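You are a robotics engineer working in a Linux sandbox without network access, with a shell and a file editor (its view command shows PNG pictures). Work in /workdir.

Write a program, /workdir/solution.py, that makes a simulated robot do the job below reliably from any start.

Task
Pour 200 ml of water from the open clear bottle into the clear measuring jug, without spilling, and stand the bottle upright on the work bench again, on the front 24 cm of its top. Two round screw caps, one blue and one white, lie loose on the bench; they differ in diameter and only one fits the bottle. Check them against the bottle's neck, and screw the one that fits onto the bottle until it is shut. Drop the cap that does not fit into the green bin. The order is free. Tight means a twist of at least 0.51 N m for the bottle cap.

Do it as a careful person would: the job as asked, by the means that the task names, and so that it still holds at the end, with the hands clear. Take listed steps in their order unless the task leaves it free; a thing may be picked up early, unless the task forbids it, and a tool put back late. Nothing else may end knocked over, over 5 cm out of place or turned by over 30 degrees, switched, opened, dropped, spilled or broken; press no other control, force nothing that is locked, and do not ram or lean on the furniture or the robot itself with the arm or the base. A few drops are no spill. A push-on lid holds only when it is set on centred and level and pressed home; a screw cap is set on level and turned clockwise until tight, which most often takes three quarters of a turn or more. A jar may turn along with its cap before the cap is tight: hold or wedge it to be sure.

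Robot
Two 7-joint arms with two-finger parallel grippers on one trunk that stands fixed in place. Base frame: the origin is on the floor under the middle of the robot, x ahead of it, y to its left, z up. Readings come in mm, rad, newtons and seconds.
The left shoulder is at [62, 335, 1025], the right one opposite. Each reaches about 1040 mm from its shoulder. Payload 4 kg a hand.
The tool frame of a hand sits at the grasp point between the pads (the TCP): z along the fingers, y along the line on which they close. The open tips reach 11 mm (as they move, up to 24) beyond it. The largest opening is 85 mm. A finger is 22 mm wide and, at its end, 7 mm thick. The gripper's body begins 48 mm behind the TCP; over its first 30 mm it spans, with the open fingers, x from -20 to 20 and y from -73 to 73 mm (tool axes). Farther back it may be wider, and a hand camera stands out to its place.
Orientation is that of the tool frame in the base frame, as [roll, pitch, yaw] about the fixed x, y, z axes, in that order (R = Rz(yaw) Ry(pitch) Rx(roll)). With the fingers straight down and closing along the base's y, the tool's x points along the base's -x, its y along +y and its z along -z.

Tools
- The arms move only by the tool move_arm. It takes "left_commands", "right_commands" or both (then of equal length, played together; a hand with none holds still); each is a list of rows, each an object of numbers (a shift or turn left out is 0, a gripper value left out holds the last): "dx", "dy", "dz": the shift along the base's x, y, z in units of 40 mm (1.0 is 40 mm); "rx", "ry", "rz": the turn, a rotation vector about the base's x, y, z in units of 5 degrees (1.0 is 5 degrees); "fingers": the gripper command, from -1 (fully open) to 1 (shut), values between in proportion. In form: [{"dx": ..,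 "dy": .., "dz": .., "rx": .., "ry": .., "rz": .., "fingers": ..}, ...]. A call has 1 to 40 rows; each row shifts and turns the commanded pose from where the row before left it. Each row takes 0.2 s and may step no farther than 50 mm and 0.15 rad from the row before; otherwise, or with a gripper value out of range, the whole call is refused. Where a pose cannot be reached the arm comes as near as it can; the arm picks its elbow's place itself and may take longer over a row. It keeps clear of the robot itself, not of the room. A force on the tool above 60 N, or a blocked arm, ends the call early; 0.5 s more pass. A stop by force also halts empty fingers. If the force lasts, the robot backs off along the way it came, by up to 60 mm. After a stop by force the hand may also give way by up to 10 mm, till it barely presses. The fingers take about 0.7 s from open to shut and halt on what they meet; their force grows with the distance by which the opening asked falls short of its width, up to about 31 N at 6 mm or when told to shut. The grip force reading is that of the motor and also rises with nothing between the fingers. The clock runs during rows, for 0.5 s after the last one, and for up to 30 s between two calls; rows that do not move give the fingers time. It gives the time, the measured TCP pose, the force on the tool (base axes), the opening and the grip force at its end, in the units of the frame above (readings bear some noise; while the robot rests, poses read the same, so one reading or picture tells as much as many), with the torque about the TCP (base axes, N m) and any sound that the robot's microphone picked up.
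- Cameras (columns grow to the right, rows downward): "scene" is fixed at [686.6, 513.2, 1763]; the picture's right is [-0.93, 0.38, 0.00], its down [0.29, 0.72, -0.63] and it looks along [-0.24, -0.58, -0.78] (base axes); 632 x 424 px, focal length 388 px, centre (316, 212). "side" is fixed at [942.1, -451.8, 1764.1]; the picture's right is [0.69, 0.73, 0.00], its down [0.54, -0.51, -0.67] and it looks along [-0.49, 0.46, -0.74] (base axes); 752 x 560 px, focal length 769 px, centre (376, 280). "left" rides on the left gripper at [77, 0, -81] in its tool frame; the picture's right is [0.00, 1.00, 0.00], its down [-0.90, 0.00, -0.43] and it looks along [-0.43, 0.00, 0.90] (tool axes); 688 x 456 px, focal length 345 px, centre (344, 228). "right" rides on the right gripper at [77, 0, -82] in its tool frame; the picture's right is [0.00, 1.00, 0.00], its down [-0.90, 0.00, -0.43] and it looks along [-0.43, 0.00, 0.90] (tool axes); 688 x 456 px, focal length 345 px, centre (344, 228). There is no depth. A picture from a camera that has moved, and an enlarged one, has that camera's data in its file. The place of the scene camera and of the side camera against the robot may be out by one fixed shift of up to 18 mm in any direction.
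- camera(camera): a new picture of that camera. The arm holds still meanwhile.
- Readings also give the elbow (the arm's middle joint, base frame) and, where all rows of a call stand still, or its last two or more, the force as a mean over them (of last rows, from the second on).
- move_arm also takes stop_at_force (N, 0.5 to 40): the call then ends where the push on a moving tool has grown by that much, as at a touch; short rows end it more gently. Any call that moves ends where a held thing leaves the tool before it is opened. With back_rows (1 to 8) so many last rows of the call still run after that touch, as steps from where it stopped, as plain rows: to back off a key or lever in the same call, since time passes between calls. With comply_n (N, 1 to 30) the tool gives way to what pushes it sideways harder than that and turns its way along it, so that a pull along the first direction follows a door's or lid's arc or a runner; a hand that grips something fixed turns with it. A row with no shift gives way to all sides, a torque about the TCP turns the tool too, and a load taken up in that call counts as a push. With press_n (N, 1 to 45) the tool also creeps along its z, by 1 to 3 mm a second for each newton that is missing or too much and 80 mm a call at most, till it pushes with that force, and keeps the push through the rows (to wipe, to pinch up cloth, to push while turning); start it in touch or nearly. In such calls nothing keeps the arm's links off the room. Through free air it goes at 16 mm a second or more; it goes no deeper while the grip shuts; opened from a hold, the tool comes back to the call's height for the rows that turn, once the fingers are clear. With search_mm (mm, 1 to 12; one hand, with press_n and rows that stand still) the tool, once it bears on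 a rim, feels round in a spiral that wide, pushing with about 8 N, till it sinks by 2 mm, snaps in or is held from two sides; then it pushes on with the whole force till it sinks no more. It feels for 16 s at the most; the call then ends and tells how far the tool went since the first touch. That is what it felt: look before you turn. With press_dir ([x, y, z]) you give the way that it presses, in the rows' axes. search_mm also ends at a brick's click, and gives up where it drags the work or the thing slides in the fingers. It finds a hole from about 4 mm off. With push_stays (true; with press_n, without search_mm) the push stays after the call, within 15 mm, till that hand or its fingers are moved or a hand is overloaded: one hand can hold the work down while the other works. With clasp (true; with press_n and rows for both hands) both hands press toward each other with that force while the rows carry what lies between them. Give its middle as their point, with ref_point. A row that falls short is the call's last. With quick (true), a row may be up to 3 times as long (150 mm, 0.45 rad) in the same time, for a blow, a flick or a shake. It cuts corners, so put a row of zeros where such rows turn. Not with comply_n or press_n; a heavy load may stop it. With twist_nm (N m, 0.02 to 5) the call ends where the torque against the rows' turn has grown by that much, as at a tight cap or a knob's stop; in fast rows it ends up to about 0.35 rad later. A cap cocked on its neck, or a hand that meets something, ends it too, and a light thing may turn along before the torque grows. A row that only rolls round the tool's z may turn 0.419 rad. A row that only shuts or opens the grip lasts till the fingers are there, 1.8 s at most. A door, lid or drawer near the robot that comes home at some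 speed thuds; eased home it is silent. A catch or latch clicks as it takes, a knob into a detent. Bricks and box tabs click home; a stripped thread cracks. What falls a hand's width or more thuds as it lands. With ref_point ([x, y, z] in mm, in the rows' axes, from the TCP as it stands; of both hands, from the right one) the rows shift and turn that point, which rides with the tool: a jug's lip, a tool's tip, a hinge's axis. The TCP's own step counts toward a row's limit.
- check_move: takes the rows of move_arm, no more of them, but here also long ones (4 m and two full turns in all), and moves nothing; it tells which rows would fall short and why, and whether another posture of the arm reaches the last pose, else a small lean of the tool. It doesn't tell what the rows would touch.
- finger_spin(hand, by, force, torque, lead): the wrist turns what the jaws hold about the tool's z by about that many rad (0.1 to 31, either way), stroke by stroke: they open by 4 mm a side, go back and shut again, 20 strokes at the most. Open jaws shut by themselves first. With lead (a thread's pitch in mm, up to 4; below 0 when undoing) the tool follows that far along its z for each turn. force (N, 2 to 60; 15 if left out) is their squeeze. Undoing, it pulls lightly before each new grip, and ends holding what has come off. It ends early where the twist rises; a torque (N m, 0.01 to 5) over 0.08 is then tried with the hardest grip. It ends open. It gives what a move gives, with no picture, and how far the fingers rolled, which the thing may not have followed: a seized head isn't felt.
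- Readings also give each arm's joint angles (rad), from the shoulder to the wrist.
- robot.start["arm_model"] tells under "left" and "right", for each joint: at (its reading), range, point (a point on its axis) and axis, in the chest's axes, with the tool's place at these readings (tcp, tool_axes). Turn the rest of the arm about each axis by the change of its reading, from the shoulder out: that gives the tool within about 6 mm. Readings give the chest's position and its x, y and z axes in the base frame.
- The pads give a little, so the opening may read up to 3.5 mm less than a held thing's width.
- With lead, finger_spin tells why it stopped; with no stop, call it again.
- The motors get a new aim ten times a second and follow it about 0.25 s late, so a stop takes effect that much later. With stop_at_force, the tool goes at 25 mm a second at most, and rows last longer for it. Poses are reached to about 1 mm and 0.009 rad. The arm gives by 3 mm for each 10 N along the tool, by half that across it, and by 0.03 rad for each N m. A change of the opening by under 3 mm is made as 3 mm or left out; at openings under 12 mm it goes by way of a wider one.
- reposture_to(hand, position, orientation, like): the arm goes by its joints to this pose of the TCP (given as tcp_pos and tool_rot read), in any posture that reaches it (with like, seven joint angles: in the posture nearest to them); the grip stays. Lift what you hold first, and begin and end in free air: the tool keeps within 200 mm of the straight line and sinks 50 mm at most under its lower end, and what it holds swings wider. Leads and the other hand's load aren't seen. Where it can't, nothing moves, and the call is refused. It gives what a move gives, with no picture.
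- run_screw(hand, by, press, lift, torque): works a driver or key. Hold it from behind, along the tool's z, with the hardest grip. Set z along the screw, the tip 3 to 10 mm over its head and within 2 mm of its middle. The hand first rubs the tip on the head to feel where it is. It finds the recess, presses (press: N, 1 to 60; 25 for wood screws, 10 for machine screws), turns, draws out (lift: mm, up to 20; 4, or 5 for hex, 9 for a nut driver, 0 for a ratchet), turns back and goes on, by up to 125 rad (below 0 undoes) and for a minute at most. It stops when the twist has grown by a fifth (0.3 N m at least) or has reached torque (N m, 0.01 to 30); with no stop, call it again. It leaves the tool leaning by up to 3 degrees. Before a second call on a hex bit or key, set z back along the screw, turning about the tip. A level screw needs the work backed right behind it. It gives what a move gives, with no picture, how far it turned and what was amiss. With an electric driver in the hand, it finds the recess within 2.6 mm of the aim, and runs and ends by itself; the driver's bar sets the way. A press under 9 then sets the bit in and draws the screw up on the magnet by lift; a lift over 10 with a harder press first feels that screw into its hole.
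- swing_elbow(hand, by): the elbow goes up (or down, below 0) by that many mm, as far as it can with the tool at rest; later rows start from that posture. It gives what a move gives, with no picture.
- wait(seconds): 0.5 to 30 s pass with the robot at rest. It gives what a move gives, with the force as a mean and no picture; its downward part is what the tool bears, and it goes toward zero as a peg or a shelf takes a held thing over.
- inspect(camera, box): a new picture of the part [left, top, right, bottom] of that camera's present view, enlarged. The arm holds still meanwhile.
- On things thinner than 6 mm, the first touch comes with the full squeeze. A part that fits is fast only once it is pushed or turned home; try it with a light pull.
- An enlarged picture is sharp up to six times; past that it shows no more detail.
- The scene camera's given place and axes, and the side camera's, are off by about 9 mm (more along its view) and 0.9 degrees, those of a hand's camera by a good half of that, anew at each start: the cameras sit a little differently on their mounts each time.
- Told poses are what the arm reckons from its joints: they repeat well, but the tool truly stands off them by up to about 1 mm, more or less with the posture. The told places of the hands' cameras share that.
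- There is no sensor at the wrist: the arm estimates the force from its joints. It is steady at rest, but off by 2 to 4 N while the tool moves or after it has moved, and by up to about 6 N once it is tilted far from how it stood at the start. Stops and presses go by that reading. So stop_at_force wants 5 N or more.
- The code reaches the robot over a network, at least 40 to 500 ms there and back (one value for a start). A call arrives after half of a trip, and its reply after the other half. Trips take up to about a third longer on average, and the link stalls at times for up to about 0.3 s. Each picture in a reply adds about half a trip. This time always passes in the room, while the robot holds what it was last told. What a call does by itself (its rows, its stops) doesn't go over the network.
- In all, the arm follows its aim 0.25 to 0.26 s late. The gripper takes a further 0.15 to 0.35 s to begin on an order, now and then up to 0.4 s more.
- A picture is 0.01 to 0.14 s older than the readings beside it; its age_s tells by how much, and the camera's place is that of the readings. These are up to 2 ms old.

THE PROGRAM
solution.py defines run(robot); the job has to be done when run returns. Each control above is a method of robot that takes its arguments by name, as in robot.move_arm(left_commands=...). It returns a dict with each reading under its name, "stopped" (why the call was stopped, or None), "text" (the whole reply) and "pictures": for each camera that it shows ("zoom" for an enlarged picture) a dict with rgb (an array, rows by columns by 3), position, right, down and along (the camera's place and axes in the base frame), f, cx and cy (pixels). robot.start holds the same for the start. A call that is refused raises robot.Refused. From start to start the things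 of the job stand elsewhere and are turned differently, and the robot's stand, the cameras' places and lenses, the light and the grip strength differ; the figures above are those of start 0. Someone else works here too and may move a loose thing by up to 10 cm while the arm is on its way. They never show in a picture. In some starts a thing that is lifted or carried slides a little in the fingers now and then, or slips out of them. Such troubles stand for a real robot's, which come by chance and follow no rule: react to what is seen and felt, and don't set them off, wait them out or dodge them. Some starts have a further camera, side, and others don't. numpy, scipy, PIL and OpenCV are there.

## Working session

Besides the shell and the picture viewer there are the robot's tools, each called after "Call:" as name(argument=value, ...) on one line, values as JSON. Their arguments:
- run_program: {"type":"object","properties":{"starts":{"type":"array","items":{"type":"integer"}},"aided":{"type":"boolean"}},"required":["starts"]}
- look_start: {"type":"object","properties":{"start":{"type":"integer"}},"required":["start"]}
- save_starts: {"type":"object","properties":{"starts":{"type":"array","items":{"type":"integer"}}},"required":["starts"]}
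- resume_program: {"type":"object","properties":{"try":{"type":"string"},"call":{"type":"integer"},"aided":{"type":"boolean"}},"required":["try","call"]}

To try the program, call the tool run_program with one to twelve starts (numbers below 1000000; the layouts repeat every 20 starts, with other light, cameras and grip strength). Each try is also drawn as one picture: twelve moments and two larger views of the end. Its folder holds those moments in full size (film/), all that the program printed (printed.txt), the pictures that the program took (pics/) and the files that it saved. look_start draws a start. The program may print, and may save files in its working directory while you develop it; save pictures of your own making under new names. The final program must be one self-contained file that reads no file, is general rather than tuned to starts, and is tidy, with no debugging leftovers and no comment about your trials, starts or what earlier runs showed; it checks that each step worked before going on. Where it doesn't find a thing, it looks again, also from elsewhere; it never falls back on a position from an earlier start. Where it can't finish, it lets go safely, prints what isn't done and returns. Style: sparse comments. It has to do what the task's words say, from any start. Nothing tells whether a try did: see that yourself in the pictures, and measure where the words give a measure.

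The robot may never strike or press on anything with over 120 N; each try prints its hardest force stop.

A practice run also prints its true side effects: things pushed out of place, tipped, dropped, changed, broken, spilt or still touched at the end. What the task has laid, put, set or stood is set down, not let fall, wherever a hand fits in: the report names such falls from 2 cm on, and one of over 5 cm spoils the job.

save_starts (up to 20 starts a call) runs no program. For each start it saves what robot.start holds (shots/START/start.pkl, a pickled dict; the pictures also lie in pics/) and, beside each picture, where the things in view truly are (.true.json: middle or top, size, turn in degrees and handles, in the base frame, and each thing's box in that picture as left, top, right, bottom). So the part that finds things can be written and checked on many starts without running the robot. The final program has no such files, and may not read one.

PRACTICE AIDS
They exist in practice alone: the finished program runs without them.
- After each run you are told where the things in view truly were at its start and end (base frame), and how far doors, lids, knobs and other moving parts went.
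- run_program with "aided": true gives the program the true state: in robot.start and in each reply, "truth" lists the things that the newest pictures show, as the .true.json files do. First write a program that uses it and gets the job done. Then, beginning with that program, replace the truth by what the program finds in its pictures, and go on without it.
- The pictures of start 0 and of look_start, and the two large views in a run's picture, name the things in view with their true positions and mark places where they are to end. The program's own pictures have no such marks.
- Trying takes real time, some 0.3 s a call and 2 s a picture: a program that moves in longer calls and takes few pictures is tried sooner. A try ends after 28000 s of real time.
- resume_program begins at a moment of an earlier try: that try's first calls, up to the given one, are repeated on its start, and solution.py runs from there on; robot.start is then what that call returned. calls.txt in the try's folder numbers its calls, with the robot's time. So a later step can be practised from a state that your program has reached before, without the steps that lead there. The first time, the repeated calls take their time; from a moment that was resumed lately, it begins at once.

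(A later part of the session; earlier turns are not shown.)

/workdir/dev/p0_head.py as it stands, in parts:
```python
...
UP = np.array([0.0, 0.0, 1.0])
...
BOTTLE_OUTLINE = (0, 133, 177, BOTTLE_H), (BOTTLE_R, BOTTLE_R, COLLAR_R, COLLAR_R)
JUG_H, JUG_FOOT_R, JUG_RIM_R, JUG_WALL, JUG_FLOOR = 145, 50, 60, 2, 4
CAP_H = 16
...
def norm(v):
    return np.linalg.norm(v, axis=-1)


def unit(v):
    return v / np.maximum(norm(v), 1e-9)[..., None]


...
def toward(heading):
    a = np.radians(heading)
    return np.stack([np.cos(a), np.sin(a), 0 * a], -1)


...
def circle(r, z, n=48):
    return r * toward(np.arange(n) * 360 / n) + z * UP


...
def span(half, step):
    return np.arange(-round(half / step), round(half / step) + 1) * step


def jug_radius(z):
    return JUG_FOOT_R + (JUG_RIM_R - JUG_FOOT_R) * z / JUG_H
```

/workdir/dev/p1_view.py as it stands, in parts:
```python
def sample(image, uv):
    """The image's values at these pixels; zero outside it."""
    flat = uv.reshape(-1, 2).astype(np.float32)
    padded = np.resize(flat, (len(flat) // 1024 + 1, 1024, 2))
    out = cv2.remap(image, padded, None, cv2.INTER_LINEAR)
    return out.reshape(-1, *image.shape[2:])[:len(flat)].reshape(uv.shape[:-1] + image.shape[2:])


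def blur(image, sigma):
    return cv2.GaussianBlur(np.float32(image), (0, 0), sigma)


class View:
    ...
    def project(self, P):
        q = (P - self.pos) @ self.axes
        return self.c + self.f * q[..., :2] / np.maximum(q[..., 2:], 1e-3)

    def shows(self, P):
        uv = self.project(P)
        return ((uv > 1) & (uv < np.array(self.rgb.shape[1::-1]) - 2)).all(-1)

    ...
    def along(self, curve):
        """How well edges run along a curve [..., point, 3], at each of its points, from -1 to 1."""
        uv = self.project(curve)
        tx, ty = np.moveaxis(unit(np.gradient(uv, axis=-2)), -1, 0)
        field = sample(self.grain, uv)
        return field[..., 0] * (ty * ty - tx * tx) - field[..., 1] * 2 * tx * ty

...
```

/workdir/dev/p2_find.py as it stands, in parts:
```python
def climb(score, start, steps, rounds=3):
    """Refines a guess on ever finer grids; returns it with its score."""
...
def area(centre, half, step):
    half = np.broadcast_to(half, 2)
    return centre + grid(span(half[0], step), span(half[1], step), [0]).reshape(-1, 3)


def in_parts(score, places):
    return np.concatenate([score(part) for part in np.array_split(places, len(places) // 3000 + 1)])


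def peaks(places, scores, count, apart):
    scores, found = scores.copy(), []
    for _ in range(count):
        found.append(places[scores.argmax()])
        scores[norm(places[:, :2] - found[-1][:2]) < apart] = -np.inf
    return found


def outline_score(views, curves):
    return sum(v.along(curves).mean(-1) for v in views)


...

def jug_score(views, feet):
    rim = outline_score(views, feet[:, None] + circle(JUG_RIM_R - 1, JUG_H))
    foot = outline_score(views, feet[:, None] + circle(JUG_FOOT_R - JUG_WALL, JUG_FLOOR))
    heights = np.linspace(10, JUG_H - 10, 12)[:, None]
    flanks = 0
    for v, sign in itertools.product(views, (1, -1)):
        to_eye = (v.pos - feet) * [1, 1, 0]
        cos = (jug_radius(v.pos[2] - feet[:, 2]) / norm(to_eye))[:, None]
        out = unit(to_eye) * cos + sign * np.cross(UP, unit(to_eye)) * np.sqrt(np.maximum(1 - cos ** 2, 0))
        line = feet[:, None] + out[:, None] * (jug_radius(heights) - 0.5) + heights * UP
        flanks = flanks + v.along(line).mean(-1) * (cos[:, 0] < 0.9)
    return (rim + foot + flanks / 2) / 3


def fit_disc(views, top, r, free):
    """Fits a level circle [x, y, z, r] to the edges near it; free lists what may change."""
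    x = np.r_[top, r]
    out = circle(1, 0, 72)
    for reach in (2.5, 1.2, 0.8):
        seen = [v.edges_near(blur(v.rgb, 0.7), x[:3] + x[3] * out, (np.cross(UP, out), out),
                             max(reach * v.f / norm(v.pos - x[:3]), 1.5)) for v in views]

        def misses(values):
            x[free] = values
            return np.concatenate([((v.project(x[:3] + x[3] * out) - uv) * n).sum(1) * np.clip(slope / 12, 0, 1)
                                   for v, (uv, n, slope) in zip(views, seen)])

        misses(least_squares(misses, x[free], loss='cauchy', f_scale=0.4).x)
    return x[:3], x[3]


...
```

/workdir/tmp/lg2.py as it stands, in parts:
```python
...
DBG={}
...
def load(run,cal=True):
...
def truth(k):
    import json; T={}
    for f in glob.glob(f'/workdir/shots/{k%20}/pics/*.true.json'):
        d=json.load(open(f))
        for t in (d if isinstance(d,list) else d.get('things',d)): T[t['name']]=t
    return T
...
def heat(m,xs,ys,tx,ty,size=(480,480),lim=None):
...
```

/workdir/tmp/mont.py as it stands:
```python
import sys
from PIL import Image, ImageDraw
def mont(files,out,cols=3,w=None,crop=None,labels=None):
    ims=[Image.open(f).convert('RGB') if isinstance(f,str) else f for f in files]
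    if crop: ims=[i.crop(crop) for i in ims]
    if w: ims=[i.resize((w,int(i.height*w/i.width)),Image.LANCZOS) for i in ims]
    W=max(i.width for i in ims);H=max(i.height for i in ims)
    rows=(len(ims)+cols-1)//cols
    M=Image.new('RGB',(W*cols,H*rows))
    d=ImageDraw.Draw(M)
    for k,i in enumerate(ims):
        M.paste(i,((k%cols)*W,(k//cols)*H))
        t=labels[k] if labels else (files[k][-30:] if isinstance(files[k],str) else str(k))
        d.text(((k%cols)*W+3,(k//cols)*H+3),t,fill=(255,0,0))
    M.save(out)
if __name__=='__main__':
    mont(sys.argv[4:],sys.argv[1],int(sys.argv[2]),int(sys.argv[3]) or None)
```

View /workdir/tmp/m1.png

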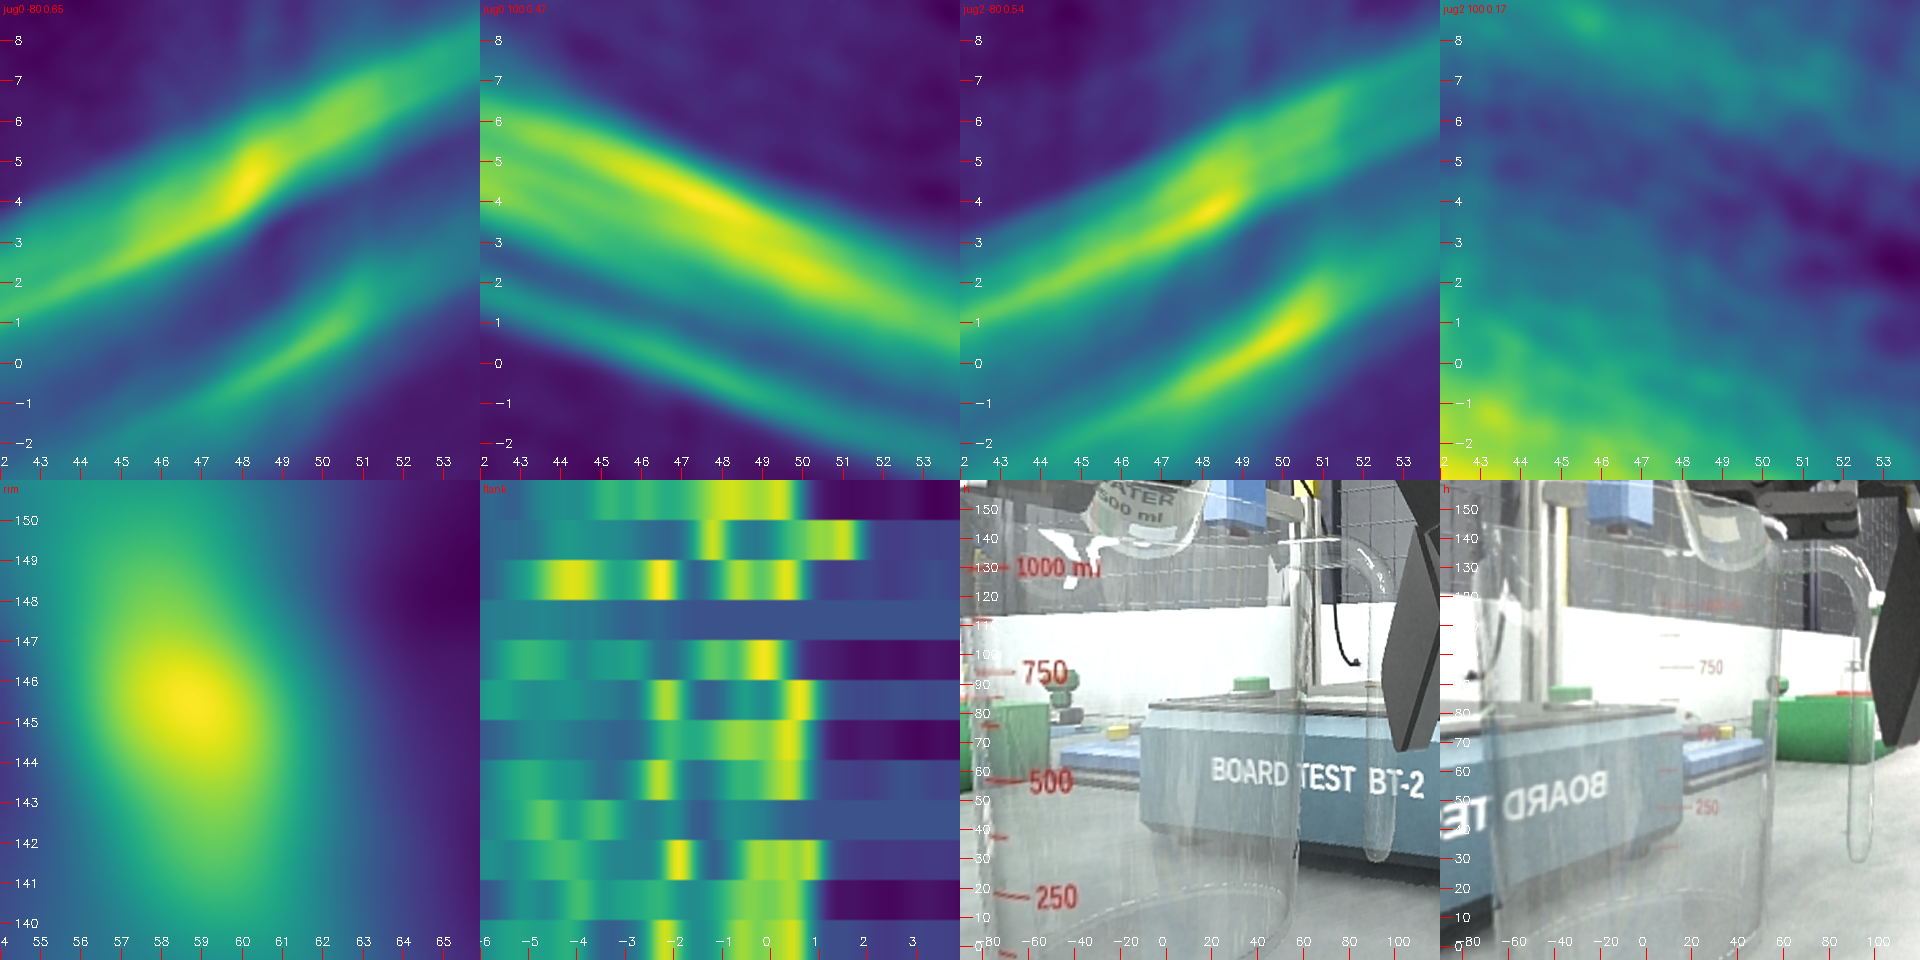

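```bash
cd /workdir && python - <<'E'
s=open('dev/p2_find.py').read()
a=s.index('def jug_score'); b=s.index('def fit_disc')
s=s[:a]+'''def jug_score(views, feet):
    rim = outline_score(views, feet[:, None] + circle(JUG_RIM_R - 1, JUG_H, 32))
    floor = outline_score(views, feet[:, None] + circle(jug_radius(JUG_FLOOR) - JUG_WALL, JUG_FLOOR, 32))
    heights = np.linspace(10, JUG_H - 10, 8)[:, None]
    flanks = 0
    for v, sign in itertools.product(views, (1, -1)):
        to_eye = (v.pos - feet) * [1, 1, 0]
        cos = (jug_radius(v.pos[2] - feet[:, 2]) / norm(to_eye))[:, None]
        out = unit(to_eye) * cos + sign * np.cross(UP, unit(to_eye)) * np.sqrt(np.maximum(1 - cos ** 2, 0))
        line = feet[:, None] + out[:, None] * jug_radius(heights) + heights * UP
        flanks = flanks + v.along(line).mean(-1) * (cos[:, 0] < 0.9)
    return (rim + floor + flanks / 2) / 3


'''+s[b:]
s+='''

def millilitres(level):
    r0, r1 = jug_radius(JUG_FLOOR) - JUG_WALL, jug_radius(level) - JUG_WALL
    return np.pi / 3000 * (level - JUG_FLOOR) * (r0 * r0 + r0 * r1 + r1 * r1)


class Gauge:
    """Reads the water in the jug from close-ups, against one taken from the same place while it was empty."""

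    LEVELS = np.arange(JUG_FLOOR - 8, 56, 0.2)

    def __init__(self, empty, foot):
        self.empty = empty
        to_eye = empty.pos - foot
        self.facing = np.degrees(np.arctan2(to_eye[1], to_eye[0]))
        near = toward(self.facing + span(75, 3))
        sides = toward(self.facing + np.array([[1], [-1]]) * np.degrees(np.arccos(55 / norm(to_eye[:2]))))
        heights = np.linspace(8, 45, 20)[:, None]
        curves = [(circle(jug_radius(JUG_FLOOR) - JUG_WALL, JUG_FLOOR, 96), 2), (near * (JUG_FOOT_R - 0.5) + 0.4 * UP, 1)]
        curves += [(out * (jug_radius(heights) + dr) + heights * UP, 0.3) for out in sides for dr in (0.3, -JUG_WALL)]

        def score(feet):
            return sum(empty.along(feet[:, None] + curve).mean(-1) * weight for curve, weight in curves) / 4.2

        places = area(foot, 7, 0.3)
        self.foot, self.fit = climb(score, places[score(places).argmax()], (0.5, 0.5, 0.25))

    def wall(self, angles):
        radii = jug_radius(self.LEVELS) - JUG_WALL
        return self.foot + toward(self.facing + angles) * radii[:, None, None] + self.LEVELS[:, None, None] * UP

    def change(self, view):
        change = blur(np.log(view.rgb + 12) - np.log(self.empty.rgb + 12), 1.3)
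        change = abs(change - np.median(change, (0, 1))).max(2)
        return np.clip(change / max(3 * np.percentile(change, 35), 0.02) - 0.6, 0, 1)

    def running(self, view):
        """The level of rough water: the height on the far wall up to which the picture has changed."""
        changed = sample(self.change(view), view.project(self.wall(180 + span(60, 1))))
        DBG['ch'] = changed
        gain = np.cumsum(changed - 0.35, 0)
        sectors = [part.sum(1).argmax() for part in np.array_split(gain, 11, 1)]
        return self.LEVELS[np.sort(sectors)[2:-2]].mean()

    def still(self, view):
        """The level of still water, and how clearly its edge shows."""
        ring = self.wall(span(180, 2))
        edge = (view.along(ring) - np.maximum(self.empty.along(ring), 0) * 0.5).mean(1)
        DBG['edge'] = edge
        edge[abs(self.LEVELS - self.running(view)) > 5] = -1
        top = np.maximum(edge - 0.8 * edge.max(), 1e-9)
        return top @ self.LEVELS / top.sum(), edge.max()
'''
open('dev/p2_find.py','w').write(s)
E
sed -i 's/= 145, 50, 60, 2, 4/= 145, 50, 60, 2.2, 4/' dev/p0_head.py
cat > tmp/g5.py <<'E'
exec(open('tmp/lg2.py').read())
I=[];L=[]
for r in ('005_start4','005_start2','005_start0','005_start1','005_start5','005_start8'):
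    s,l,o=load(r); T=o['jug0'][0].truth['measuring jug']
    j=np.r_[T['centre'][:2],880]-14.5*toward(T['yaw'])
    A=area(j+[40,-30,0],130,3); v=o['jug_r2']; f=lambda q:jug_score(v,q); sc=in_parts(f,A); res=[climb(f,p,(1.5,1.5,0)) for p in peaks(A,sc,3,25)]
    t=time.time(); g=Gauge(o['jug0'][0],res[0][0]); print(r,[((a-j).round(1),round(float(b),2)) for a,b in res],g.foot-j,round(g.fit,2),round(time.time()-t,2))
    v=o['jug0'][0]; al=np.arange(0,360,.5); z=np.arange(0,70,.1)
    P=g.foot+toward(al)*(jug_radius(z))[:,None,None]+z[:,None,None]*UP
    w=sample(v.rgb,v.project(P)); red=np.clip((w[...,0]-w[...,1])/(w[...,0]+w[...,1]+20)-.03,0,1)[:,abs((al-T['yaw']-255+180)%360-180)<6].mean(1)
    print('   marks',[round(float((red*z)[abs(z-m)<2.5].sum()/(red[abs(z-m)<2.5].sum()+1e-9)),2) for m in (20.5,36.5,52,67)],'model',np.interp([125,200,250,375,500],millilitres(z),z))
    seq=[(t,o[t][0]) for t in o if t.startswith('tilt') and o[t]]+[('jug1',o['jug1'][0]),('jug2',o['jug2'][0])]
    out=[]
    for t,v in seq:
        h=g.running(v); out.append(f'{t[-4:]}:{millilitres(h):.0f}')
        if r in('005_start4','005_start2','005_start8') and t in('tilt 77.0','tilt 81.5','tilt 84.5','tilt 87.5','jug1'):
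            I.append(heat(DBG['ch'][::-1],[0,1],g.LEVELS[::-1],[],range(0,55,5),(400,330),(0,1))); L.append(f'{r} {t} {h:.1f}')
    t=time.time(); a=[g.still(v) for _,v in seq[-3:]]; print('  ',*out,'| still',[(round(millilitres(h),1),round(float(c),2)) for h,c in a],round((time.time()-t)/3,2))
mont(I,'tmp/m1.png',5,labels=L)
E
time python tmp/g5.py | sed 's/np.float64//g'
```

```text
005_start4 [(array([ 0.1, -4.1,  0. ]), 0.38), (array([ 110.3, -108.7,    0. ]), 0.19), (array([14.2, 25.6,  0. ]), 0.18)] [ 1.24 -2.78  0.77] 0.58 0.08
   marks [20.09, 36.24, 51.82, 66.79] model [20.81 30.52 36.86 52.23 67.  ]
   72.5:-57 74.0:-57 75.5:-57 77.0:-1 78.5:31 80.0:67 81.5:105 83.0:137 84.5:184 86.0:209 87.5:237 jug1:179 jug2:236 | still [((230.1), 0.32), ((142.2), 0.13), ((240.4), 0.53)] 0.06
005_start2 [(array([-1.6, -1.6,  0. ]), 0.46), (array([ 1.4, 80.3,  0. ]), 0.21), (array([ 4.9, 14. ,  0. ]), 0.24)] [-1.14 -0.5  -0.51] 0.53 0.08
   marks [20.48, 36.6, 52.19, 67.13] model [20.81 30.52 36.86 52.23 67.  ]
   72.5:-57 74.0:-57 75.5:-57 77.0:-57 78.5:-57 80.0:-57 81.5:-1 83.0:44 84.5:72 86.0:110 87.5:144 89.0:168 jug1:172 jug2:99 | still [((164.9), 0.35), ((170.0), 0.65), ((114.5), 0.22)] 0.06
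005_start0 [(array([1.8, 6.7, 0. ]), 0.37), (array([15.8, 20.5,  0. ]), 0.23), (array([52. , 62.4,  0. ]), 0.19)] [-0.34  0.76 -0.72] 0.56 0.08
   marks [19.98, 36.31, 51.93, 0.0] model [20.81 30.52 36.86 52.23 67.  ]
   72.5:-57 74.0:-57 75.5:1 77.0:29 78.5:50 80.0:89 81.5:128 83.0:154 84.5:184 86.0:223 jug1:96 jug2:223 | still [((217.9), 0.27), ((131.5), 0.04), ((224.6), 0.48)] 0.06
005_start1 [(array([1.4, 3.4, 0. ]), 0.29), (array([58.6, 83.7,  0. ]), 0.19), (array([-85.8, -56.4,   0. ]), 0.19)] [-0.36  0.22 -0.12] 0.55 0.08
   marks [21.12, 37.14, 52.63, 0.0] model [20.81 30.52 36.86 52.23 67.  ]
   72.5:-57 74.0:-57 75.5:-57 77.0:-57 78.5:-17 80.0:36 81.5:62 83.0:104 84.5:147 86.0:170 87.5:199 89.0:224 jug1:132 jug2:108 | still [((222.5), 0.32), ((134.5), 0.06), ((133.5), 0.05)] 0.06
005_start5 [(array([1., 3., 0.]), 0.42), (array([54.4, 82.8,  0. ]), 0.24), (array([130.8, -94.7,   0. ]), 0.15)] [0.5  0.4  0.31] 0.48 0.08
   marks [20.78, 36.73, 52.19, 0.0] model [20.81 30.52 36.86 52.23 67.  ]
   72.5:-57 74.0:-57 75.5:-57 77.0:-57 78.5:-57 80.0:-57 81.5:-6 83.0:59 84.5:77 86.0:108 87.5:150 89.0:137 jug1:107 jug2:103 | still [((159.9), 0.36), ((111.5), 0.11), ((111.5), 0.1)] 0.06
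005_start8 [(array([0.6, 2.6, 0. ]), 0.43), (array([46.9, 76.8,  0. ]), 0.24), (array([62.7, 97.1,  0. ]), 0.18)] [-0.64 -0.44 -0.11] 0.53 0.08
   marks [0.0, 37.14, 0.0, 67.14] model [20.81 30.52 36.86 52.23 67.  ]
   72.5:-57 74.0:-57 75.5:-57 77.0:-57 78.5:-57 80.0:38 81.5:75 83.0:88 84.5:99 86.0:130 87.5:165 89.0:190 jug1:81 jug2:72 | still [((190.0), 0.23), ((101.6), 0.07), ((101.5), 0.07)] 0.06
real	0m9.698s
user	0m8.301s
sys	0m1.817s
```

View /workdir/tmp/m1.png

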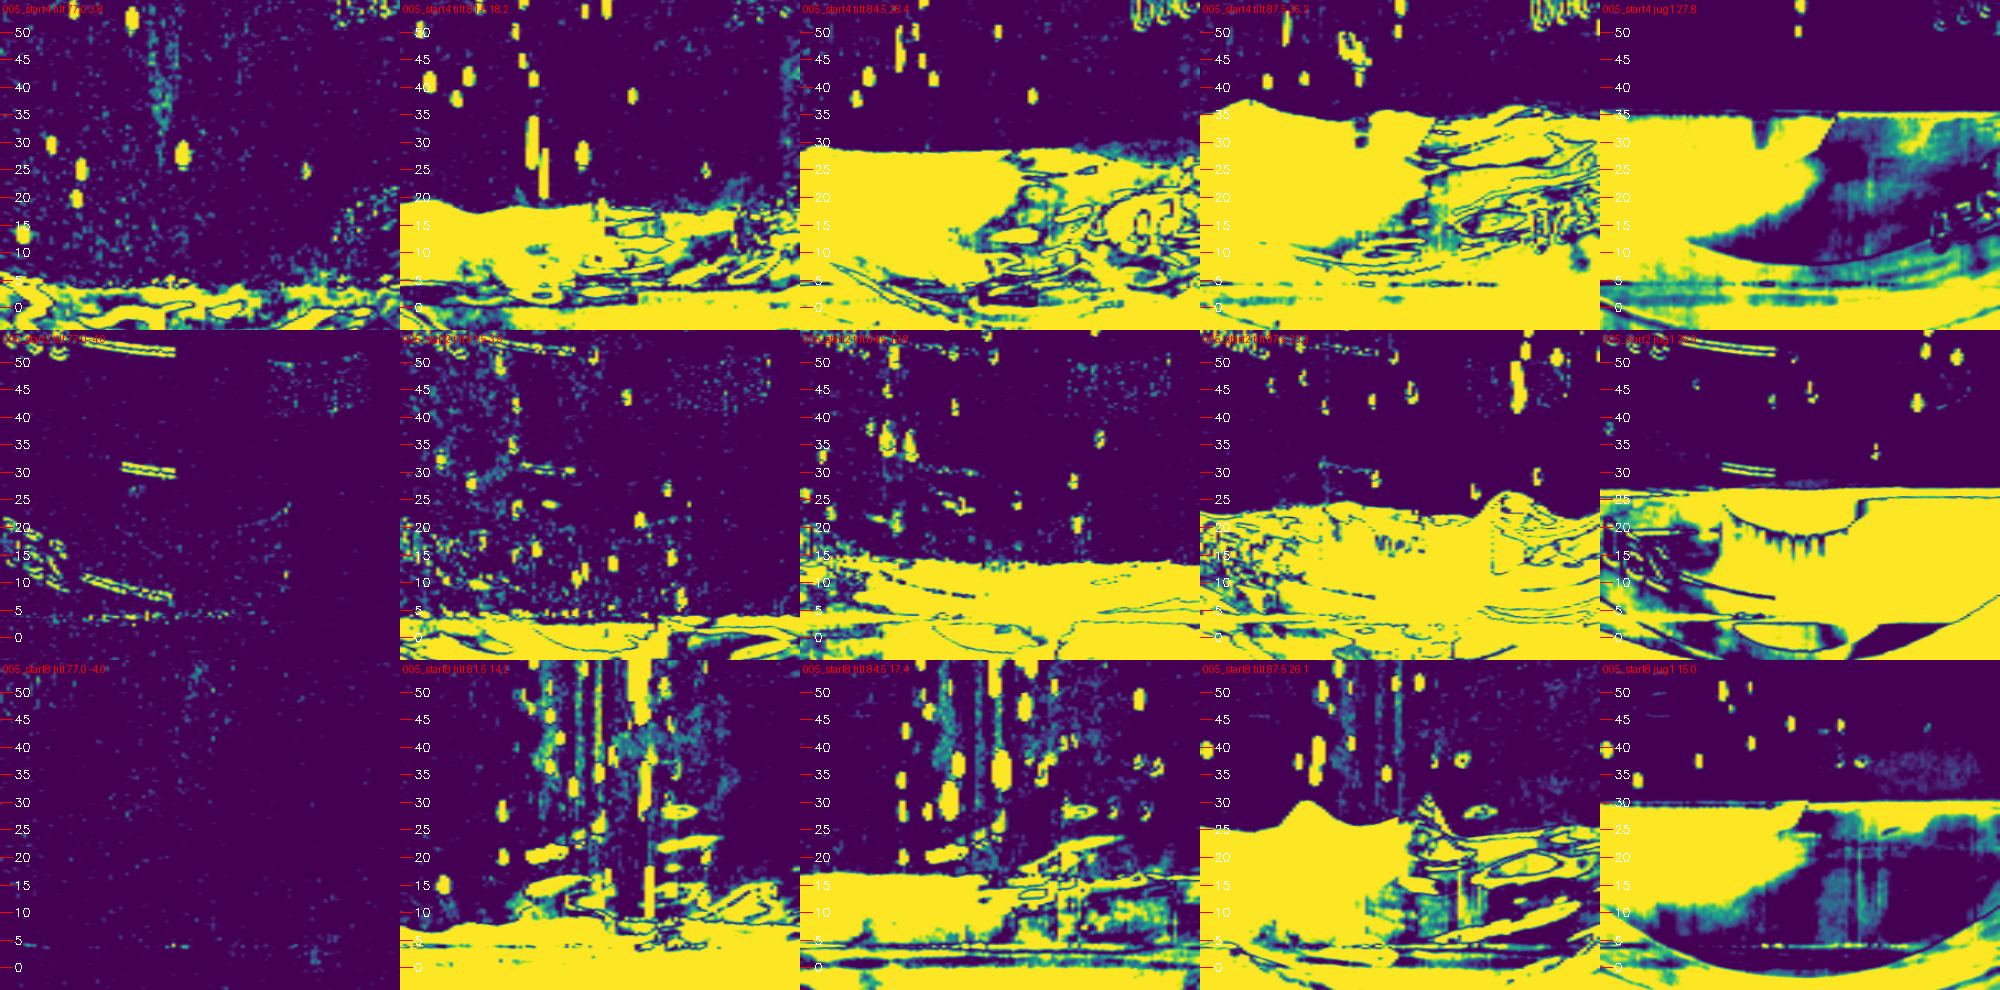

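```bash
cd /workdir && cat > tmp/g6.py <<'E'
exec(open('tmp/lg2.py').read())
from scipy.ndimage import gaussian_filter1d as g1, uniform_filter1d as u1
I=[];L=[];E={k:[] for k in 'abcd'}
for r in ('005_start4','005_start2','005_start0','005_start1','005_start5','005_start8'):
    s,l,o=load(r); T=o['jug0'][0].truth['measuring jug']
    g=Gauge(o['jug0'][0],np.r_[T['centre'][:2],880]-14.5*toward(T['yaw'])); Z=g.LEVELS
    seq=[(t,o[t][0]) for t in o if t.startswith('tilt') and o[t]]+[('jug1',o['jug1'][0]),('jug2',o['jug2'][0])]
    res=[];M=[[],[],[]]
    for t,v in seq:
        rows=sample(g.change(v),v.project(g.wall(180+span(60,1)))).mean(1)
        ring=g.wall(span(180,2)); ed=(v.along(ring)-np.maximum(g.empty.along(ring),0)*.7).mean(1)
        k=np.nonzero(g1(rows,1.5)>.5)[0]; a=Z[k[-1]] if len(k) else 0
        cen=lambda e,f=.7:(lambda top:top@Z/top.sum())(np.maximum(e-f*e.max(),1e-9)*(abs(Z-Z[e.argmax()])<4))
        step=-g1(rows,6,order=1)*15
        b=cen(g1(ed,4)); c=cen(step); d=cen(g1(ed,4)*1.5+step*.7)
        res.append(millilitres(np.array([a,b,c,d]))); M[0].append(rows);M[1].append(ed*2);M[2].append(g1(ed,4)*1.5+step*.7)
    res=np.array(res); print(r); print(res.T.round())
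    ok=res[:-2,3]>45; n=np.arange(len(ok))
    for i,kk in enumerate('abcd'):
        p=np.polyfit(n[ok],res[:-2,i][ok],1); E[kk]+=list(res[:-2,i][ok]-np.polyval(p,n[ok])); print('  ',kk,round(p[0]/1.5,1),end='')
    print()
    for m in M: I.append(heat(np.repeat(np.array(m).T[::-1],10,1),[0,1],Z[::-1],[],range(0,55,5),(330,330),(0,1))); L.append(r)
print({k:np.std(v).round(1) for k,v in E.items()})
mont(I,'tmp/m1.png',6,labels=L)
E
time python tmp/g6.py | sed 's/np.float64//g'
```

```text
005_start4
[[-29. -29. -29.  -3.  28.  62. 104. 136. 182. 207. 235. 235. 235.]
 [  2.   2.   1.   1.  31.  57. 100. 133. 150. 207. 231. 238. 238.]
 [ 10.   9.   9.   1.  29.  64. 106. 137. 184. 208. 236. 238. 236.]
 [  2.   3.   2.   1.  29.  64. 104. 135. 182. 207. 233. 238. 237.]]
   a 23.3   b 23.0   c 23.1   d 22.9
005_start2
[[-29. -29. -29. -29. -29. -29.  -3.  35.  71. 107. 140. 165. 171. 169.]
 [  1.   0.   2.   1.   2.   1. -11.  32.  66. 107. 135. 164. 167. 166.]
 [391. 391. 391. 391. 393. 391.  -2.  35.  72. 108. 142. 166. 173. 172.]
 [  3.   3.   3.   3.   3.   3.  -2.  34.  70. 108. 140. 165. 169. 169.]]
   a 21.1   b 21.5   c 21.2   d 21.3
005_start0
[[-29. -29.  -3.  28.  47.  89. 126. 153. 182. 221. 199. 223.]
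 [  2.   1.  -8.  24.  47.  88. 113. 150. 181. 216. 221. 221.]
 [ 10.  11.  -1.  27.  50.  90. 127. 153. 183. 223. 221. 222.]
 [  4.   3.  -2.  25.  49.  89. 126. 152. 182. 221. 221. 222.]]
   a 22.4   b 22.1   c 22.3   d 22.2
005_start1
[[-29. -29. -29. -29. -29.  37.  62. 108. 143. 171. 197. 224. 223. 221.]
 [  3.   3.   3.   4.   1.  34.  61.  99. 146. 168. 196. 223. 227. 227.]
 [ 11.  12.  12.  10.   6.  36.  63. 111. 146. 172. 198. 224. 227. 226.]
 [  7.   8.   6.   6.   4.  35.  62. 107. 146. 170. 198. 224. 227. 227.]]
   a 21.1   b 21.4   c 20.8   d 21.0
005_start5
[[-29. -29. -29. -29. -29. -29.  -7.  48.  74. 108. 148. 162. 165. 157.]
 [ -2.  -2.  -3.  -2.  -2.  -1.  -4.  42.  68.  99. 135. 160. 164. 163.]
 [  5.   5.   6.   6.   6.   6.  -4.  45.  75. 109. 150. 163. 166. 163.]
 [ -1.  -2.  -2.  -1.  -1.  -0.  -4.  44.  72. 107. 144. 162. 165. 163.]]
   a 20.3   b 20.7   c 20.3   d 20.4
005_start8
[[-29. -29. -29. -29. -29.  -6.  37.  74.  95. 125. 160. 190. 196. 194.]
 [  1.   1.   0.   0.   0.  -1.  27.  48.  92. 117. 153. 186. 194. 194.]
 [  8.   8.   9.   9.   9.  -5.  29.  77.  95. -32. 161. 191. 197. 195.]
 [  1.   2.   1.   1.   1.  -4.  28.  66.  94. 125. 159. 190. 195. 194.]]
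   a 19.8   b 22.4   c 19.7   d 20.8
{'a': (5.0), 'b': (5.0), 'c': (26.7), 'd': (4.7)}
real	0m10.760s
user	0m9.354s
sys	0m1.849s
```

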